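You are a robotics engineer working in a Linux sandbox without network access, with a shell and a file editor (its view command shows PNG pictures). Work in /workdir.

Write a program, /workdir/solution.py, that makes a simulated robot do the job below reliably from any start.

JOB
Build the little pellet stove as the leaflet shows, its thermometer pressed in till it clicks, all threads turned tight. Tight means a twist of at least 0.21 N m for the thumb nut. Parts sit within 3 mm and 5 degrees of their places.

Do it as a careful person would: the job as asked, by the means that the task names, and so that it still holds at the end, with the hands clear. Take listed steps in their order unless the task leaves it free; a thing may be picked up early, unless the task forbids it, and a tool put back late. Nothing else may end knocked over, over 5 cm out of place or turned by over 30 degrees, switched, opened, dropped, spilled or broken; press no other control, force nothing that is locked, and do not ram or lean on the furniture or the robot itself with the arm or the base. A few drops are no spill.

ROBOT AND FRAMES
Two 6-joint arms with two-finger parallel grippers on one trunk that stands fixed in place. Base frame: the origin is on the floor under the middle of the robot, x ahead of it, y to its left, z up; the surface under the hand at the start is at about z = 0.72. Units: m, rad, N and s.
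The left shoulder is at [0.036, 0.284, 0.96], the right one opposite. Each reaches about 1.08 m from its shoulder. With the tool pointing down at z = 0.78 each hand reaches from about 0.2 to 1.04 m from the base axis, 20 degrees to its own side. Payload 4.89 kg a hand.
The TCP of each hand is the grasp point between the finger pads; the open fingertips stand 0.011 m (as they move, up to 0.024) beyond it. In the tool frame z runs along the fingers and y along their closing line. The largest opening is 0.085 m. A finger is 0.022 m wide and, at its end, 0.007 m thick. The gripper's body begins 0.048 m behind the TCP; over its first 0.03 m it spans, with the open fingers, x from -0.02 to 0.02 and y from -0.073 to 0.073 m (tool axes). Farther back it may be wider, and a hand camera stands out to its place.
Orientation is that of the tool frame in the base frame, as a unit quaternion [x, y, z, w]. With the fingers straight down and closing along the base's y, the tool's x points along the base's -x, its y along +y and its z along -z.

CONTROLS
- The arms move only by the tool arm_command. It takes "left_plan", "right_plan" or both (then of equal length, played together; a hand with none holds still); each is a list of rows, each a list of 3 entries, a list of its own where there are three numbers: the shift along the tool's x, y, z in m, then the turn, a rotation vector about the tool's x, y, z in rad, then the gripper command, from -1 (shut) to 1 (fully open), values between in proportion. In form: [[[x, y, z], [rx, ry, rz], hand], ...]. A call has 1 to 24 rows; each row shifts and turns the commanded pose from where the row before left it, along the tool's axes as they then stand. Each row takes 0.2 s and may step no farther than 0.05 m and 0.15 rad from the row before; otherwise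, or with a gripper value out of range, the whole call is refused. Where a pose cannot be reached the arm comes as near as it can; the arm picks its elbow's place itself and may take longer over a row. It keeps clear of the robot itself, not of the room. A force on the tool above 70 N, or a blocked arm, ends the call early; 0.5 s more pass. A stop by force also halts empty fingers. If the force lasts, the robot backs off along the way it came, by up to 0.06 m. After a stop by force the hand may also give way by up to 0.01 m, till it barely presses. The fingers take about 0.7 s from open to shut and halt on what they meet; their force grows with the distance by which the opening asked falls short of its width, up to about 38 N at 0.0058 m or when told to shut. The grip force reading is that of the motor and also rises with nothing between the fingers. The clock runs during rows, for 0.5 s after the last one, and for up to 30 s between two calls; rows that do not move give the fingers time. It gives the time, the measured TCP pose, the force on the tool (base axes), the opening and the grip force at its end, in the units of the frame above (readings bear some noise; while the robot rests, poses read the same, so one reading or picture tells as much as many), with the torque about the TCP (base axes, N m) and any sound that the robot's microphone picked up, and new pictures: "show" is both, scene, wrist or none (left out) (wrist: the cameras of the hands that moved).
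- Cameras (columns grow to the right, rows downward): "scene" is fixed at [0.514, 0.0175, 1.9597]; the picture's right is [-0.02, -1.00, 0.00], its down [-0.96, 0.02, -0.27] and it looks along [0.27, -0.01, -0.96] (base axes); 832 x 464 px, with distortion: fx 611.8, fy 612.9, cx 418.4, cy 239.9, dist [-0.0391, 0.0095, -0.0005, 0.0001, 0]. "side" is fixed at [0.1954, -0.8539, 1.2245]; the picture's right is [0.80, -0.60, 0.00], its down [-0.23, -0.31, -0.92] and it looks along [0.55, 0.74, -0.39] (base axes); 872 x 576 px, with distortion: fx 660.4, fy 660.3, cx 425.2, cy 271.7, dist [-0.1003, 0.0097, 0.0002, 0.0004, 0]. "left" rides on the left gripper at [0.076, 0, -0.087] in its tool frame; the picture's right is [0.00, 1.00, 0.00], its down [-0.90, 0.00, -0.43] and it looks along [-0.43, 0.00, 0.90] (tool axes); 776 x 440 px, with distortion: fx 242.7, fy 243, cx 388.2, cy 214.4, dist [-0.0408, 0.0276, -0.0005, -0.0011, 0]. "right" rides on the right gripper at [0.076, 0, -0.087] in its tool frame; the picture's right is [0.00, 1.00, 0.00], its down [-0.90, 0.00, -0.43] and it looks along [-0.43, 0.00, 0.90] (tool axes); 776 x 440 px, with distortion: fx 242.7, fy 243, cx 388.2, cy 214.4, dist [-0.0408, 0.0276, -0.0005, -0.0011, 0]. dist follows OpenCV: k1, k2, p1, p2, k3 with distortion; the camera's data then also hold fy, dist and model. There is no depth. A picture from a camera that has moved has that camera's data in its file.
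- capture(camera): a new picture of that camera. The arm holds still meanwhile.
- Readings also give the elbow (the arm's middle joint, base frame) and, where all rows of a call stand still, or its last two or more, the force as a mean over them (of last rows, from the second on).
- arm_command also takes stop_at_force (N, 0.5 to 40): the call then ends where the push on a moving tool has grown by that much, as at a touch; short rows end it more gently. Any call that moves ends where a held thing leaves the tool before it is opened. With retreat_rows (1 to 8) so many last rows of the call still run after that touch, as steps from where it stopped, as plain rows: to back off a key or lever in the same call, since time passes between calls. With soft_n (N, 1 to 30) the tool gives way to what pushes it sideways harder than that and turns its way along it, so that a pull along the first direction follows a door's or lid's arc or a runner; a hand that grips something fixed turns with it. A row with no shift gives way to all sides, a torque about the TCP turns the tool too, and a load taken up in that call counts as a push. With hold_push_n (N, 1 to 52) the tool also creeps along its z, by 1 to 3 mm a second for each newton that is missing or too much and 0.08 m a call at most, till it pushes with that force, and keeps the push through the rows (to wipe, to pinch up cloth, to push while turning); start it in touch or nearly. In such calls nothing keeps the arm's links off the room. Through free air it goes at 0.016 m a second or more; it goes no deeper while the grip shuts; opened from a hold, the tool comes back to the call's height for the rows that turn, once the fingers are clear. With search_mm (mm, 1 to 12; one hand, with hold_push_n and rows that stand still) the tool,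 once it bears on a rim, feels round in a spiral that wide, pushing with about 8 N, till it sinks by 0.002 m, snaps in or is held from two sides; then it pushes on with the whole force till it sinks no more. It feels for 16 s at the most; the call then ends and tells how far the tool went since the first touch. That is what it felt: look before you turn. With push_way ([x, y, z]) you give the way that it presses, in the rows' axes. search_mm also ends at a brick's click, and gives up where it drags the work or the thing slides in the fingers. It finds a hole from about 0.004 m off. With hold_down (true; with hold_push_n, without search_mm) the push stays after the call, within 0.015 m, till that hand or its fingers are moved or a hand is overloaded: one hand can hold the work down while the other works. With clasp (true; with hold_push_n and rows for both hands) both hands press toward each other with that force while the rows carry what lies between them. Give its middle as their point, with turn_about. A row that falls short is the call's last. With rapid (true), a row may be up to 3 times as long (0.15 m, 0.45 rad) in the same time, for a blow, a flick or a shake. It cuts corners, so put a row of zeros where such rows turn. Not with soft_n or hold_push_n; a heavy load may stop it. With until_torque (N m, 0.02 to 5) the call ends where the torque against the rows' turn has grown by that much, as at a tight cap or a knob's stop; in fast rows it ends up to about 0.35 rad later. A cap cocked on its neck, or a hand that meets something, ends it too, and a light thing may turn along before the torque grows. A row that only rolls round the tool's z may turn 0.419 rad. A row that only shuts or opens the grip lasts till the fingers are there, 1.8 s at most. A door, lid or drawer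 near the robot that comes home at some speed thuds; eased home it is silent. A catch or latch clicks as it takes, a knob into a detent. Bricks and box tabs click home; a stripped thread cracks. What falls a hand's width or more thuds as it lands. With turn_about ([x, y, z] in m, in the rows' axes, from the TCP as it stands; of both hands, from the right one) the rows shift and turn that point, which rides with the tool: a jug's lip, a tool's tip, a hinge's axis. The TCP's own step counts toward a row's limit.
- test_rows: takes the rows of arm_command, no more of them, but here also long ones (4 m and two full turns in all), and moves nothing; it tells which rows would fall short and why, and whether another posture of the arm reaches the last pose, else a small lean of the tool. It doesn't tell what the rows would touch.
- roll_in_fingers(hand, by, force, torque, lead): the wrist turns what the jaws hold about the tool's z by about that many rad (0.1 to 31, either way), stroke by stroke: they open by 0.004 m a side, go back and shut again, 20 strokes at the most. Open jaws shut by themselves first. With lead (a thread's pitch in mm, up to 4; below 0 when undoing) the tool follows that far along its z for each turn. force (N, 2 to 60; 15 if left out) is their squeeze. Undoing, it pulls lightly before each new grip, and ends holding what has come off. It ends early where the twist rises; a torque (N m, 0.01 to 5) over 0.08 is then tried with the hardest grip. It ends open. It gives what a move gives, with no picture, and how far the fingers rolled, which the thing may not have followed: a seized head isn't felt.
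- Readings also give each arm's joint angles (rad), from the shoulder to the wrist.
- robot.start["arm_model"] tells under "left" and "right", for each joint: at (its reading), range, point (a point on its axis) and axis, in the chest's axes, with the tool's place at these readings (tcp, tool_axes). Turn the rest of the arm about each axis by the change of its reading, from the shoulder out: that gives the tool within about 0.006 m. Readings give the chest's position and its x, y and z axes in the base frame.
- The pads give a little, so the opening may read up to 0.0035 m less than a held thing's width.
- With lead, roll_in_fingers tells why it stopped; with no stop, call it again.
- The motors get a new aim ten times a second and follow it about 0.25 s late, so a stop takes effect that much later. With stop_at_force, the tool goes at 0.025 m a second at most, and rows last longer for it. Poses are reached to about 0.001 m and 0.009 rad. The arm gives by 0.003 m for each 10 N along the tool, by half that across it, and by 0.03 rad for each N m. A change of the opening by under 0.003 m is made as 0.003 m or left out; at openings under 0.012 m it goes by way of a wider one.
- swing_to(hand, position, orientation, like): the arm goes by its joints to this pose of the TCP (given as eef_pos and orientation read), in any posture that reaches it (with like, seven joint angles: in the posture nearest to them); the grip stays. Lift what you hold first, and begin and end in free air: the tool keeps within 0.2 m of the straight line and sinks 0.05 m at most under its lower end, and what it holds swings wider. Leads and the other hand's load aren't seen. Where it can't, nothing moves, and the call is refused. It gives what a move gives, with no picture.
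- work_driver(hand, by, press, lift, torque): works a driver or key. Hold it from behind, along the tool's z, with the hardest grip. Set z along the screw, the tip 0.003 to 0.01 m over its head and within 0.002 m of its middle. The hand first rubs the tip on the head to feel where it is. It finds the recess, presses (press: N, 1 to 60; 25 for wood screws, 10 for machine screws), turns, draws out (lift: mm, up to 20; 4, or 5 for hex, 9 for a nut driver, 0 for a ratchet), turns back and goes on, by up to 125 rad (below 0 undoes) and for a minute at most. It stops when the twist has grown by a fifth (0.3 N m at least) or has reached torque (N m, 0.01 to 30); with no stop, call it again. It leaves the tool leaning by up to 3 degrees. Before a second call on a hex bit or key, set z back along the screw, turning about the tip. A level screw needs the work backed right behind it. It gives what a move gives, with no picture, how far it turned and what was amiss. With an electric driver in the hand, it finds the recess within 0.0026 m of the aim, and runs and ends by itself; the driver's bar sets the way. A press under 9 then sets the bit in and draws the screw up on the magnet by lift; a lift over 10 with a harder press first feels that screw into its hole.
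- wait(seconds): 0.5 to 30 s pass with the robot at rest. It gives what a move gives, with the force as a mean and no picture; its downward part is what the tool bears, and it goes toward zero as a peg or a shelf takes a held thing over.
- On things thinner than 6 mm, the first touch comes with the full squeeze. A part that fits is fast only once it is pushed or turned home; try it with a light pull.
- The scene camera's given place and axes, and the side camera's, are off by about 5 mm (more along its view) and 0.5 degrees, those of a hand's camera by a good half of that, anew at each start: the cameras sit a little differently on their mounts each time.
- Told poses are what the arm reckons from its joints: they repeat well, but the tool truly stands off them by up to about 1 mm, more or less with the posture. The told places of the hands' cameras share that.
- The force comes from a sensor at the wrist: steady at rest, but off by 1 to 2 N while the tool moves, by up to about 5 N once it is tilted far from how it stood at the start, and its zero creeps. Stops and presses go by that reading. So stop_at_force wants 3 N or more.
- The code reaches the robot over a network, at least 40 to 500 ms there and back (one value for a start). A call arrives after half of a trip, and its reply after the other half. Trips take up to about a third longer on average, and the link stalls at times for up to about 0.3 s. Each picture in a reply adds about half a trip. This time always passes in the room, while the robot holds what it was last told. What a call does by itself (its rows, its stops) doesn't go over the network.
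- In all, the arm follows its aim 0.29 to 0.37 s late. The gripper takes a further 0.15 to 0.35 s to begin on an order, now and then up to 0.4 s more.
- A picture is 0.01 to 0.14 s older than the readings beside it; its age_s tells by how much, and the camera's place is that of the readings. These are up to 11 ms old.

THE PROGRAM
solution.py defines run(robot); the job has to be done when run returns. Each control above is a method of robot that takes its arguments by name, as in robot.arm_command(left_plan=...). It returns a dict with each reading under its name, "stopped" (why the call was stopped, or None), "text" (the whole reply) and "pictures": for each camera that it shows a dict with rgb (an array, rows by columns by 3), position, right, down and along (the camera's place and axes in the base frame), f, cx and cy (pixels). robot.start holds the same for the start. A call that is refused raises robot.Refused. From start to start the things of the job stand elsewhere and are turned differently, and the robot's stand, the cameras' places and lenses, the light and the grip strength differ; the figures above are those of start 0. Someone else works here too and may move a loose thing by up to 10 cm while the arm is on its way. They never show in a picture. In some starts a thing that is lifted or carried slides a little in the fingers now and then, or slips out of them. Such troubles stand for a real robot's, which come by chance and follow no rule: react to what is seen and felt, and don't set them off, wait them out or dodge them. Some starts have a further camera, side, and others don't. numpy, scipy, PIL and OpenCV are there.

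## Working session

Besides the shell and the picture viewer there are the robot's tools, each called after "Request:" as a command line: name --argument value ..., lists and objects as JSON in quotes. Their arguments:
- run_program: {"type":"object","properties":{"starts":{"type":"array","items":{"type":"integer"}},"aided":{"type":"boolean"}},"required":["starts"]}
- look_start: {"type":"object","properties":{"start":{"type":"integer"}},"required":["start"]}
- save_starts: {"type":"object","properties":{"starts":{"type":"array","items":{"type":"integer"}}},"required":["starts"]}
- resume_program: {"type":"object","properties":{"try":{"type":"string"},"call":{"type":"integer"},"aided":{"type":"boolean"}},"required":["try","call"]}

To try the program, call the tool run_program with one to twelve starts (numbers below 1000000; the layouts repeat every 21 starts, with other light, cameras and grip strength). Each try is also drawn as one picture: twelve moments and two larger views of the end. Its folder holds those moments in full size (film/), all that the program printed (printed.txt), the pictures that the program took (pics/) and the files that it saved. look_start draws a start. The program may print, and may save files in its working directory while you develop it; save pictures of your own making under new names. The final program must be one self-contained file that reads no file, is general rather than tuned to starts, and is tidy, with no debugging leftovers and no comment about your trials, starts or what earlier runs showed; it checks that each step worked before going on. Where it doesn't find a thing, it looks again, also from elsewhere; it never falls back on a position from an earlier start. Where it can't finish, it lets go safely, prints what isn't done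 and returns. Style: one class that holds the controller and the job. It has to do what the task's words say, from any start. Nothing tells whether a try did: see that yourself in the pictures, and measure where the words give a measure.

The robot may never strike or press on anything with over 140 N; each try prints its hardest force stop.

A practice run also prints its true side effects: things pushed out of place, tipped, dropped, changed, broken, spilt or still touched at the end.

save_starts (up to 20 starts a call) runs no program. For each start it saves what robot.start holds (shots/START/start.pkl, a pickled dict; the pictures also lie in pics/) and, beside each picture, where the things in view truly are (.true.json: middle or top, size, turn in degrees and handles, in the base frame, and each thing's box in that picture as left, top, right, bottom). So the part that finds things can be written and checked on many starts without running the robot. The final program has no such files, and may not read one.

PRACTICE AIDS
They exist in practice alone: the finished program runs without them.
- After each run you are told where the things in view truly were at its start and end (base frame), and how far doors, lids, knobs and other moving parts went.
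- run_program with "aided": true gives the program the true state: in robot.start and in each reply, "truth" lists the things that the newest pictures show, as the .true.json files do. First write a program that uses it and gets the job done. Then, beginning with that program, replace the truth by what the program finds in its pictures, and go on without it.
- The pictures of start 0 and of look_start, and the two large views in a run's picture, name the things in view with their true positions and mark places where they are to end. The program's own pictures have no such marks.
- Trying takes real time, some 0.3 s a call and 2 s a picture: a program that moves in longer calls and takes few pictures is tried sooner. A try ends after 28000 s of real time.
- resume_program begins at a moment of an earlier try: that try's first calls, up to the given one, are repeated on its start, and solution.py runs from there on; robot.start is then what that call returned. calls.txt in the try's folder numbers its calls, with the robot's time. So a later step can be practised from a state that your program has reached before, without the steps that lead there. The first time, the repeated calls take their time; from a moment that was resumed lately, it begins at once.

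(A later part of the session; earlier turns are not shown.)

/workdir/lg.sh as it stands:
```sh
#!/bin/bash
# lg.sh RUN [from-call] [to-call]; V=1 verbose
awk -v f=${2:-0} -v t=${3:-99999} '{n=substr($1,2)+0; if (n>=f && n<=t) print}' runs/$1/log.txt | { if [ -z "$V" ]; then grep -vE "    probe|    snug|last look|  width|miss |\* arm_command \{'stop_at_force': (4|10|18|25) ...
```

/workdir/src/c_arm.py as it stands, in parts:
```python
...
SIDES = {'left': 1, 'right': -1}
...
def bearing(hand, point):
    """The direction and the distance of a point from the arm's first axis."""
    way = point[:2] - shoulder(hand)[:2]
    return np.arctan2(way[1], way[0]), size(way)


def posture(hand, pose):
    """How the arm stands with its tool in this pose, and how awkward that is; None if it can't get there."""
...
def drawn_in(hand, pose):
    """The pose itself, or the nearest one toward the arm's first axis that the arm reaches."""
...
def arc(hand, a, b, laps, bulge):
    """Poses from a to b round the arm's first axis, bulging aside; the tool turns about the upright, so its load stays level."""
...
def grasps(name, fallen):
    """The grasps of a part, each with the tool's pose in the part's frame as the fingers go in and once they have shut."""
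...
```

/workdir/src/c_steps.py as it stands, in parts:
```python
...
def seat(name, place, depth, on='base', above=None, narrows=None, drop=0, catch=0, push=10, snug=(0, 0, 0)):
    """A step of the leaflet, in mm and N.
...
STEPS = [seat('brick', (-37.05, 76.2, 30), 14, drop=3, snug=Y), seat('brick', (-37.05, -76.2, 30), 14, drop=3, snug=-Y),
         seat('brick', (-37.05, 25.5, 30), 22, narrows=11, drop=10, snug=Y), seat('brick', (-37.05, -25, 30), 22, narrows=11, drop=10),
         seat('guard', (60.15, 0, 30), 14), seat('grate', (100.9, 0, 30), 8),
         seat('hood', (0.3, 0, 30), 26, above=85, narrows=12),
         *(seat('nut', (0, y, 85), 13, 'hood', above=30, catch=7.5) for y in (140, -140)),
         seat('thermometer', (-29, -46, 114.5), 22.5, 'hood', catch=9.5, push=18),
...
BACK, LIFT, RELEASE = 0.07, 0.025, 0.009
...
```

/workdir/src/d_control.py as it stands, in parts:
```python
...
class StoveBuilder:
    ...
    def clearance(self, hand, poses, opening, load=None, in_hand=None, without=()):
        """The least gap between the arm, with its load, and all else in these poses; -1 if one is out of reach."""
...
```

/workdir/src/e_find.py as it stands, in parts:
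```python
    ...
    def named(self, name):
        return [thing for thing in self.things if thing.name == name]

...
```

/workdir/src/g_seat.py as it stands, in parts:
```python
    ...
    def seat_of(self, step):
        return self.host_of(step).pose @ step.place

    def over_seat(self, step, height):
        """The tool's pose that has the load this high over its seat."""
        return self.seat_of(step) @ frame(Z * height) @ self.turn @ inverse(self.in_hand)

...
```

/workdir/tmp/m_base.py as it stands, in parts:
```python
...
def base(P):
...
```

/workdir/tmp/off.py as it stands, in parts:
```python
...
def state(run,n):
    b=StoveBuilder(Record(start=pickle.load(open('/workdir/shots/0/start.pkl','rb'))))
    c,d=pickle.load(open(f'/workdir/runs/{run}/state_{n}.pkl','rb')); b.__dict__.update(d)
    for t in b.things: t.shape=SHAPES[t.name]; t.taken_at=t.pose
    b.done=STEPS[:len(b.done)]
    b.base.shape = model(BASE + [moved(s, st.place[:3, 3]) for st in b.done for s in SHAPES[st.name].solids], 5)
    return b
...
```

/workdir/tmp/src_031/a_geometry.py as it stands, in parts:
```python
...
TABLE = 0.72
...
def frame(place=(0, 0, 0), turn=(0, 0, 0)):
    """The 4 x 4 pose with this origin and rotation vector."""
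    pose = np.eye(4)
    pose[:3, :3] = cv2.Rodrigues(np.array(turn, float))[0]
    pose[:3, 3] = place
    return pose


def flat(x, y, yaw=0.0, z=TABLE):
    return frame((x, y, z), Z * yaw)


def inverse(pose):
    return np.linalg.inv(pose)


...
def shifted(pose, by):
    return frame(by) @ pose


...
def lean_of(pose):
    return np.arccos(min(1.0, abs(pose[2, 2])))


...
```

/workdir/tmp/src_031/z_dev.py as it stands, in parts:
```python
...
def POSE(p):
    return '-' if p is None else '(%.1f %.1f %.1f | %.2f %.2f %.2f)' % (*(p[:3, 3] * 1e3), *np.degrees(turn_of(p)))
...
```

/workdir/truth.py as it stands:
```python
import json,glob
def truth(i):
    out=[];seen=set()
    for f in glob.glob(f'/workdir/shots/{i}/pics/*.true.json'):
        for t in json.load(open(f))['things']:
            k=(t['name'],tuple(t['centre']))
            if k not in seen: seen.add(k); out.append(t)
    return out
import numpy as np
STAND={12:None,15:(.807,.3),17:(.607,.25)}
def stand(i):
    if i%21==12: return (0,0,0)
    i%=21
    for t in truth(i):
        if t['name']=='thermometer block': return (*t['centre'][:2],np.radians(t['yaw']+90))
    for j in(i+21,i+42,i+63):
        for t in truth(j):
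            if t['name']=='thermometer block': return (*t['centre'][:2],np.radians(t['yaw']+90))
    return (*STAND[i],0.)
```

View /workdir/tmp/a.png

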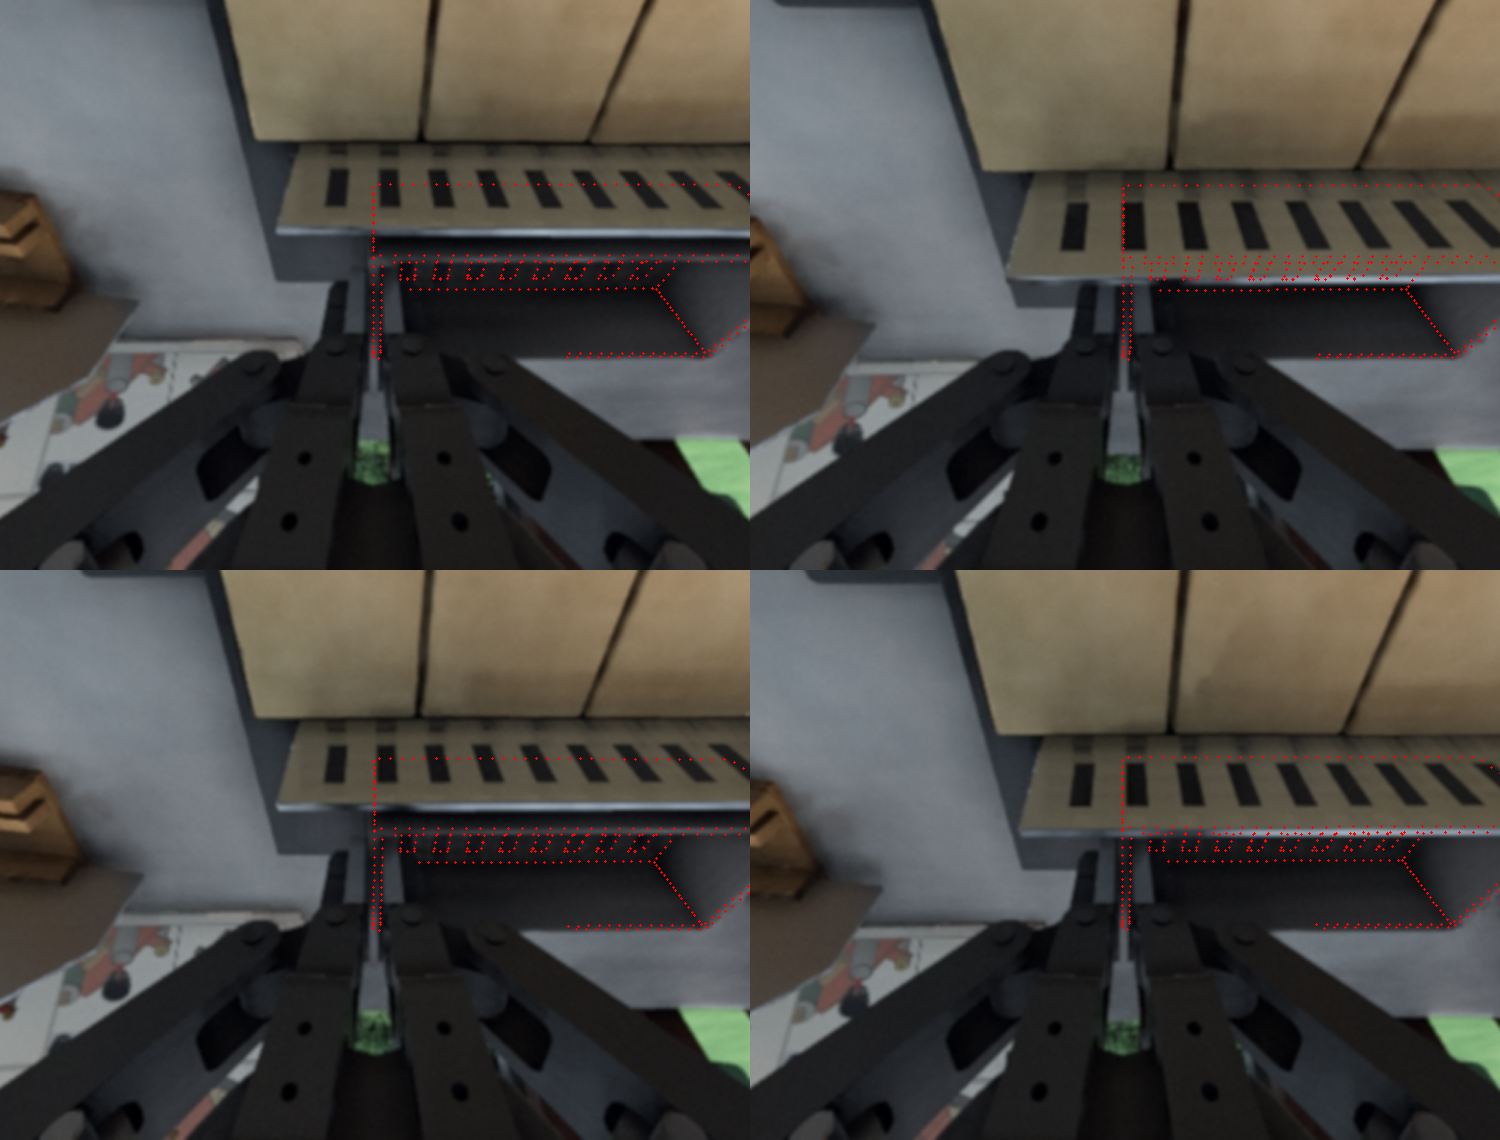

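```bash
cd /workdir; ./lg.sh 032_start50 550 700 | grep -vE "calibrated|both" | head -60; ./lg.sh 032_start50 75 125 | grep -vE "calibrated|both" | head -40;
```

```text
[550]   lowered F [-0.3  0.4 -3.1] M [0.02 0.24 0.01] [-0.628  0.074  0.102]
[551]   hold 0.70 (-0.0 0.2 -0.2 | -0.02 0.04 0.03) 0.75 (-0.6 0.2 0.0 | -0.02 0.35 0.02) F [-0.3  0.  -4.5]
[551]   before release [-0.749  0.007  0.658] 0.3
[556]   seat hood 0.8 0.81 [-0.528  0.282  0.047] 0.3 err [ 1.3  0.5 -0.2] yaw -102.0
[556] == checkpoint step 6 hood t 1160.9 real 1898
[556] take nut left lean 0 skew 0 width 0.028 open 0.058
[560]   find nut 0.75 of [0.75] (820.5 529.8 720.0 | -0.27) err [0.5 0.8 0.5] yaw -163.0
[566]    * arm_command {} stopped in row 6 (left hand): the held thing left the tool
[566] SETBACK the nut slipped out of the fingers
[566] == checkpoint setback t 1184.8 real 1931
[567] search nut
[569]   glance 0.61/0/[860. 491. 727.] 0.48/180/[860. 492. 728.] 0.40/0/[861. 489. 738.] 0.34/180/[861. 490. 738.]
[575]   inspect 0.72/0/0 0.71/0/0 0.22/180/0 0.22/90/0 0.22/180/0 0.21/90/0 0.21/90/0 0.21/90/0 0.19/90/0 0.19/90/0
[575]   inspected nut 0.72 (860.4 491.6 720.0 | 0.00) err [0.4 0.6 0.5] tilt 0 yaw 54.0
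[575] take nut left lean 0 skew 0 width 0.028 open 0.058
[579]   find nut 0.67 of [0.67] (860.6 491.6 720.0 | 0.00) err [0.6 0.6 0.5] yaw 54.0
[586]   hold 0.78 (0.1 0.3 0.1 | -0.00 -0.01 0.00) 0.86 (-0.5 0.4 0.8 | -0.00 -0.76 0.00) F [0.3 0.8 0.9]
[586]   parent hood 0.71 (-0.3 0.8 0.0 | -0.16)
[588]   hold 0.87 (0.1 0.3 0.2 | -0.00) 0.88 (-0.2 0.3 0.7 | -0.00 -0.19 -0.00) F [0.4 0.1 1. ]
[588]   parent hood 0.7 (-0.2 -0.1 0.0 | -0.07)
[592]   lowered F [0.3 0.3 1.6] M [ 0.01 -0.01  0.03] [-0.029 -0.049  6.745]
[593]   hold 0.90 (-0.1 -0.0 0.0 | 0.00) 0.92 (-0.4 -0.0 0.3 | -0.00 -0.29 -0.00) F [0.2 0.4 1.7]
[593]   before release [ 0.093 -0.025  6.742] 0.3
[594]   rolled 18.5 [-0.634 -1.762  2.842]
[595]   rolled 15.708 [-1.66  -1.245  0.84 ]
[596]   rolled 4.451 [-0.68  -0.15   0.441]
[601]   parent hood 0.6 (-0.3 0.0 0.0 | -0.00)
[601]   seat nut 0.86 0.86 [-0.306 -0.47  -0.337] 1.0 err [0.5 0.3 0.2] yaw -11.0
[601] == checkpoint step 7 nut t 1422.8 real 2349
[601] take nut left lean 23 skew 0 width 0.028 open 0.058
[605]   find nut 0.80 of [0.8] (751.3 564.3 720.0 | -0.27) err [1.3 0.3 0.5] yaw 99.0
[609] park nut (593.9 -407.8 720.0 | 119.73) lean 23
[613]   hold 0.66 (0.1 -0.3 0.1 | 0.00) 0.70 (-1.6 -0.4 1.9 | 0.00 0.68 0.00) F [-0.4  0.8 -0.8]
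[618]   find nut 0.90 of [0.9] (594.4 -408.0 720.0 | 119.73) err [0.4 0.  0.5] yaw -143.0
[618] SETBACK the nut is out of reach
[618] == checkpoint setback t 1495.8 real 3195
[619] SETBACK the nut is out of reach
[619] == checkpoint setback t 1526.8 real 3660
[620] SETBACK the nut is out of reach
[620] == checkpoint setback t 1557.7 real 4120
[621] SETBACK the nut is out of reach
[621] == checkpoint setback t 1588.7 real 4582
[622] SETBACK the nut is out of reach
[622] == checkpoint setback t 1619.6 real 5055
[77]   backing out None
[78] take brick left lean 0 skew 0 width 0.05 open 0.08
[80]   find brick 0.01 of [0.01] (673.1 -203.0 720.0 | -80.52) err [-59.9  33.    0. ] yaw 10.0
[80]   find brick 0.00 of [] - 
[80]   find brick 0.84 of [0.01 0.84 0.49 0.57] (733.8 -235.4 720.0 | -80.53) err [0.8 0.6 0. ] yaw 10.0
[80] take brick right lean 8 skew 0 width 0.05 open 0.08
[83]   find brick 0.87 of [0.87] (732.8 -233.9 720.0 | -80.33) err [-0.2  2.1  0. ] yaw 10.0
[88]    * arm_command {} stopped in row 7 (right hand): the held thing left the tool
[88] SETBACK the brick slipped out of the fingers
[88] == checkpoint setback t 273.4 real 416
[89] search brick
[91]   glance 0.66/0/[ 732. -233.  731.] 0.66/0/[ 732. -233.  731.] 0.51/0/[ 868. -314.  753.] 0.45/0/[ 735. -256.  731.]
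[97]   inspect 0.87/0/0 0.87/0/0 0.87/0/0 0.87/0/0 0.57/0/0 0.32/0/21 0.31/25/0 0.13/90/0 0.13/90/0
[97]   inspected brick 0.87 (731.8 -233.6 720.0 | -80.62) err [-0.2  1.4  0. ] tilt 0 yaw 9.0
[97] take brick right lean 8 skew 0 width 0.05 open 0.08
[99]   find brick 0.87 of [0.87] (732.0 -234.0 720.0 | -80.66) err [0. 1. 0.] yaw 9.0
[107]   hold 0.84 (-0.6 -1.1 0.3 | 0.02 -0.05 -0.03) 0.91 (-0.9 -1.1 0.6 | 0.02 0.00 -0.02) F [ 0.6 -0.2 -3.8]
[107]   parent base 0.63 (-1.3 0.6 0.0 | 0.05)
[109]   hold 0.97 (-0.1 0.0 -0.1 | 0.00 -0.04 -0.00) 0.97 (0.0 0.0 -0.4 | 0.00 -0.45 0.00) F [ 0.5  0.9 -4.1]
[109]   parent base 0.64 (-0.2 0.3 0.0 | 0.07)
[124]   lowered F [-0.4 -0.6 -3.7] M [-0.09 -0.02 -0.11] [-0.048  1.493  3.451]
[125]   hold 0.96 (-0.1 0.1 -0.0 | -0.00 -0.04 0.03) 0.96 (-0.0 0.1 -0.2 | -0.01 -0.42 0.05) F [ 0.1 -0.1 -3.7]
[125]   before release [-0.219  1.284  3.473] 0.3
```

View /workdir/runs/032_start50/film.png

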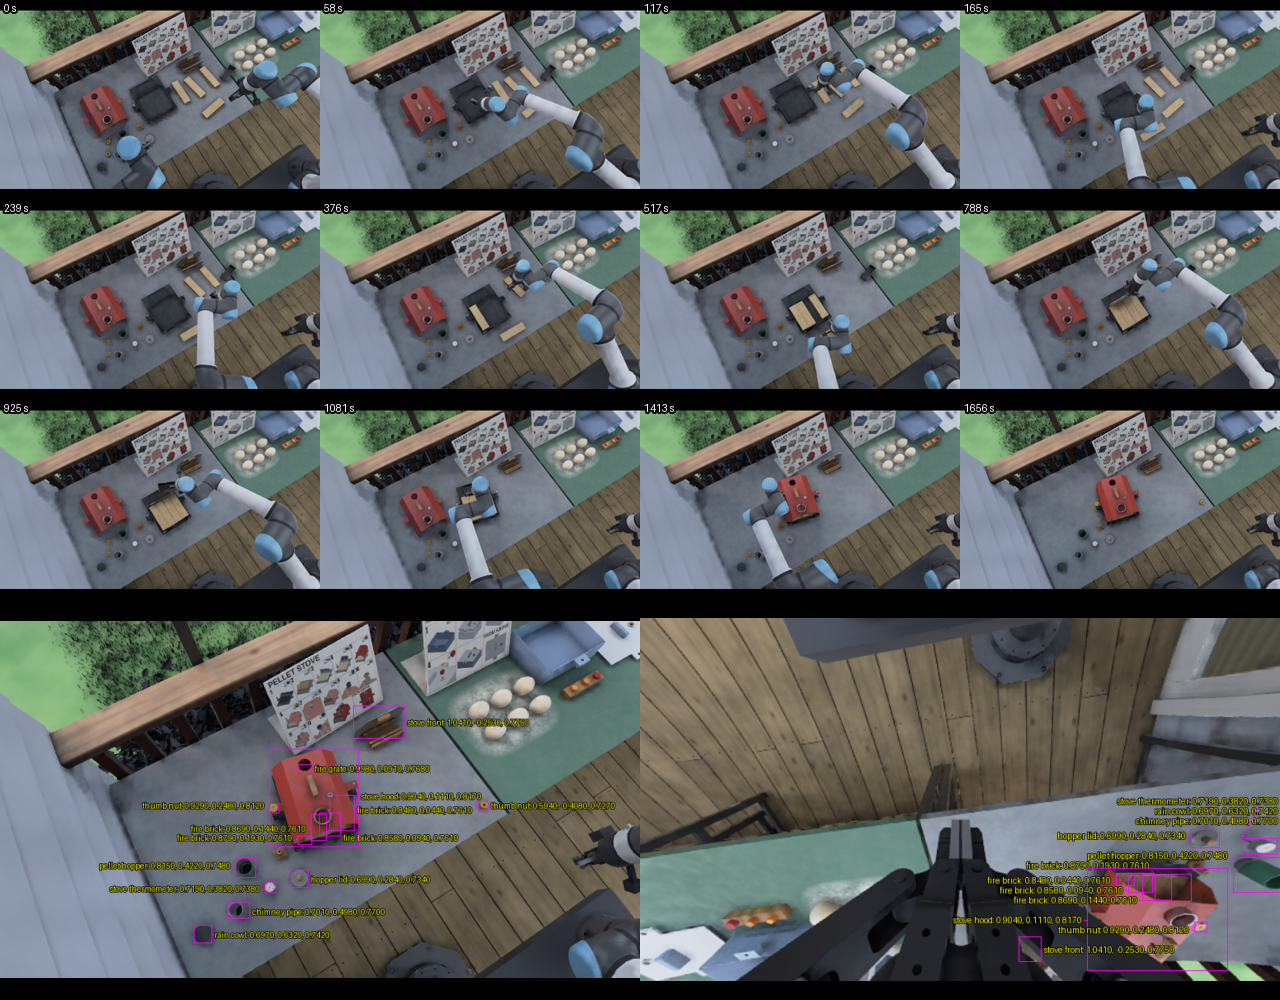

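```bash
cd /workdir; cat > tmp/t24.py <<'E'
exec(open('/workdir/tmp/off.py').read())
b=state('032_start50',618); step=STEPS[8]; seat=b.seat_of(step)
print(POSE(b.home),POSE(b.base.pose),POSE(seat),[bearing(s,seat[:3,3]) for s in SIDES])
for s in SIDES:
    for h in (0,0.015,0.03):
        arms=[a for g in grasps('nut',False) if lean_of(g.held)<.1 and (a:=posture(s,shifted(seat@g.held,Z*h)))]
        print(s,h,len(arms),min([a.strain for a in arms],default=9),max([a.elbow for a in arms],default=0))
n=b.named('nut')[0]
for g in grasps('nut',False):
    if lean_of(g.held)<.1 and (a:=posture('right',shifted(seat@g.held,Z*.03))):
        tool=seat@g.held
        way = [tool @ frame(Z * -back) for back in np.linspace(0, BACK, 4)] + [shifted(tool, Z * LIFT)]
        print(round(a.strain,2),[round(b.clearance('right',[w],.037,without=[n]),4) for w in way])
E
./py tmp/t24.py | head -30
```

```text
(935.6 129.9 720.0 | 0.00 0.00 -0.13) (900.1 111.9 720.0 | 0.00 0.00 -12.24) (870.5 -24.9 805.0 | 0.00 0.00 -12.24) [(np.float64(-0.5020748837769033), np.float64(0.9245720209633154)), (np.float64(0.45354925080899544), np.float64(0.9016230410192164))]
left 0 0 9 0
left 0.015 0 9 0
left 0.03 0 9 0
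right 0 23 0.2102493126360682 0.410022763799213
right 0.015 23 0.2531694574521518 0.3814093339218239
right 0.03 23 0.30532863343591354 0.3466365499326494
0.41 [np.float64(0.0048), np.float64(0.0152), np.float64(0.0385), -1.0, np.float64(0.0168)]
0.36 [np.float64(0.0048), np.float64(0.0152), np.float64(0.0385), -1.0, np.float64(0.0168)]
0.4 [np.float64(0.0048), np.float64(0.0152), np.float64(0.0385), -1.0, np.float64(0.0168)]
0.37 [np.float64(0.0048), np.float64(0.0152), np.float64(0.0385), -1.0, np.float64(0.0168)]
0.38 [np.float64(0.0048), np.float64(0.0152), np.float64(0.0385), -1.0, np.float64(0.0168)]
0.38 [np.float64(0.0048), np.float64(0.0152), np.float64(0.0385), -1.0, np.float64(0.0168)]
0.37 [np.float64(0.0048), np.float64(0.0152), np.float64(0.0385), -1.0, np.float64(0.0168)]
0.4 [np.float64(0.0048), np.float64(0.0152), np.float64(0.0385), -1.0, np.float64(0.0168)]
0.36 [np.float64(0.0048), np.float64(0.0152), np.float64(0.0371), -1.0, np.float64(0.0168)]
0.41 [np.float64(0.0048), np.float64(0.0152), np.float64(0.0371), -1.0, np.float64(0.0168)]
0.34 [np.float64(0.0048), np.float64(0.0152), np.float64(0.0366), -1.0, np.float64(0.0168)]
0.42 [np.float64(0.0048), np.float64(0.0152), np.float64(0.0366), -1.0, np.float64(0.0168)]
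0.33 [np.float64(0.0048), np.float64(0.0152), np.float64(0.0374), -1.0, np.float64(0.0168)]
0.46 [np.float64(0.0048), np.float64(0.0152), np.float64(0.0374), -1.0, np.float64(0.0168)]
0.32 [np.float64(0.0048), np.float64(0.0152), np.float64(0.0366), -1.0, np.float64(0.0168)]
0.73 [np.float64(0.0048), np.float64(0.0152), np.float64(0.0366), -1.0, np.float64(0.0168)]
0.31 [np.float64(0.0048), np.float64(0.0152), np.float64(0.0371), -1.0, np.float64(0.0168)]
0.32 [np.float64(0.0048), np.float64(0.0152), np.float64(0.0385), -1.0, np.float64(0.0168)]
0.72 [np.float64(0.0048), np.float64(0.0152), np.float64(0.0385), -1.0, np.float64(0.0168)]
0.33 [np.float64(0.0048), np.float64(0.0152), np.float64(0.0385), -1.0, np.float64(0.0168)]
0.45 [np.float64(0.0048), np.float64(0.0152), np.float64(0.0385), -1.0, np.float64(0.0168)]
0.34 [np.float64(0.0048), np.float64(0.0152), np.float64(0.0385), -1.0, np.float64(0.0168)]
0.42 [np.float64(0.0048), np.float64(0.0152), np.float64(0.0385), -1.0, np.float64(0.0168)]
```

```bash
cd /workdir; cat > tmp/t25.py <<'E'
exec(open('/workdir/tmp/off.py').read())
def why(b,goal):
    hand=b.hand; start=b.tool
    print('start',POSE(start),'goal',POSE(goal),'roll',posture(hand,start).roll,posture(hand,goal).roll,'gaps',[b.clearance(hand,[p],b.width,b.load,b.in_hand) for p in (start,goal)])
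    for laps in (0,1,-1):
        ps=arc(hand,start,goal,laps,np.zeros(2))
        print(laps,''.join('+' if posture(hand,drawn_in(hand,shifted(p,Z*(0.95-p[2,3])))) else '-' for p in ps))
        if laps==0:
          for z in (0.9,0.95,1.0,1.05,1.1): print('   ',z,' '.join('%d'%(1e3*max(-.099,b.clearance(hand,[drawn_in(hand,shifted(p,Z*(z-p[2,3])))],b.width,b.load,b.in_hand))) for p in ps))
b=state('032_start22',582); why(b,b.over_seat(STEPS[6],STEPS[6].above))
b=state('032_start45',559); why(b,flat(.725,-.2755,np.radians(78.62),TABLE+.03)@inverse(b.in_hand))
E
./py tmp/t25.py
```

```text
start (733.4 -277.3 879.6 | -108.29 -95.04 -44.56) goal (906.5 102.4 969.4 | 161.14 -17.43 66.75) roll -1.405151948281381 2.5580222209667776 gaps [np.float64(0.02457358591224379), np.float64(0.025500583264377274)]
0 +++++++++++++----+++++
    0.9 40 40 40 40 40 26 16 -1 -6 -6 -6 -6 -6 -99 -99 -99 -99 -6 -6 -6 -6 1
    0.95 40 40 40 40 40 40 20 2 12 27 13 13 13 -99 -99 -99 -99 13 13 11 3 20
    1.0 40 40 40 40 40 40 40 40 40 40 40 40 40 -99 -99 -99 -99 40 40 40 40 40
    1.05 40 40 40 40 40 40 40 40 40 40 40 40 40 -99 -99 -99 -99 40 40 40 40 40
    1.1 40 40 40 40 40 40 40 40 40 40 40 40 40 -99 -99 -99 -99 40 40 40 40 40
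1 +++++++++++++++++--------+++++++++++++++++++++++
-1 ++++++++++++----+++++++++++++++++++++++--------++++++++++++++++++++++++++----++++
start (1066.5 393.3 878.0 | -131.88 -59.64 -65.62) goal (729.7 -252.0 883.4 | 84.64 -103.38 41.74) roll -2.499396817367786 1.958957046721634 gaps [np.float64(0.023723340240889845), np.float64(0.030000000000000027)]
0 ++++++++++---------+++++++++++++++++++
    0.9 37 40 40 34 17 16 16 8 0 -1 -99 -99 -99 -99 -99 -99 -99 -99 -99 -5 -5 -5 -5 -5 -5 -5 -5 -5 -5 -5 -5 -5 -5 2 2 1 18 31
    0.95 37 40 40 40 40 40 30 30 25 14 -99 -99 -99 -99 -99 -99 -99 -99 -99 10 19 13 0 14 14 14 12 5 0 5 5 14 14 17 6 5 21 40
    1.0 37 40 40 40 40 40 40 40 40 40 -99 -99 -99 -99 -99 -99 -99 -99 -99 40 40 40 34 40 40 40 40 40 40 40 40 40 40 40 40 40 40 40
    1.05 37 40 40 40 40 40 40 40 40 40 -99 -99 -99 -99 -99 -99 -99 -99 -99 40 40 40 40 40 40 40 40 40 40 40 40 40 40 40 40 40 40 40
    1.1 37 40 40 40 40 40 40 40 40 40 -99 -99 -99 -99 -99 -99 -99 -99 -99 40 40 40 40 40 40 40 40 40 40 40 40 40 40 40 40 40 40 40
1 ++++++++++++++-----------+++++++++++++
-1 ++++++-----++++++++++++++++++++++++++---------------+++++++++++++++++++++++-----+++++++++++
```

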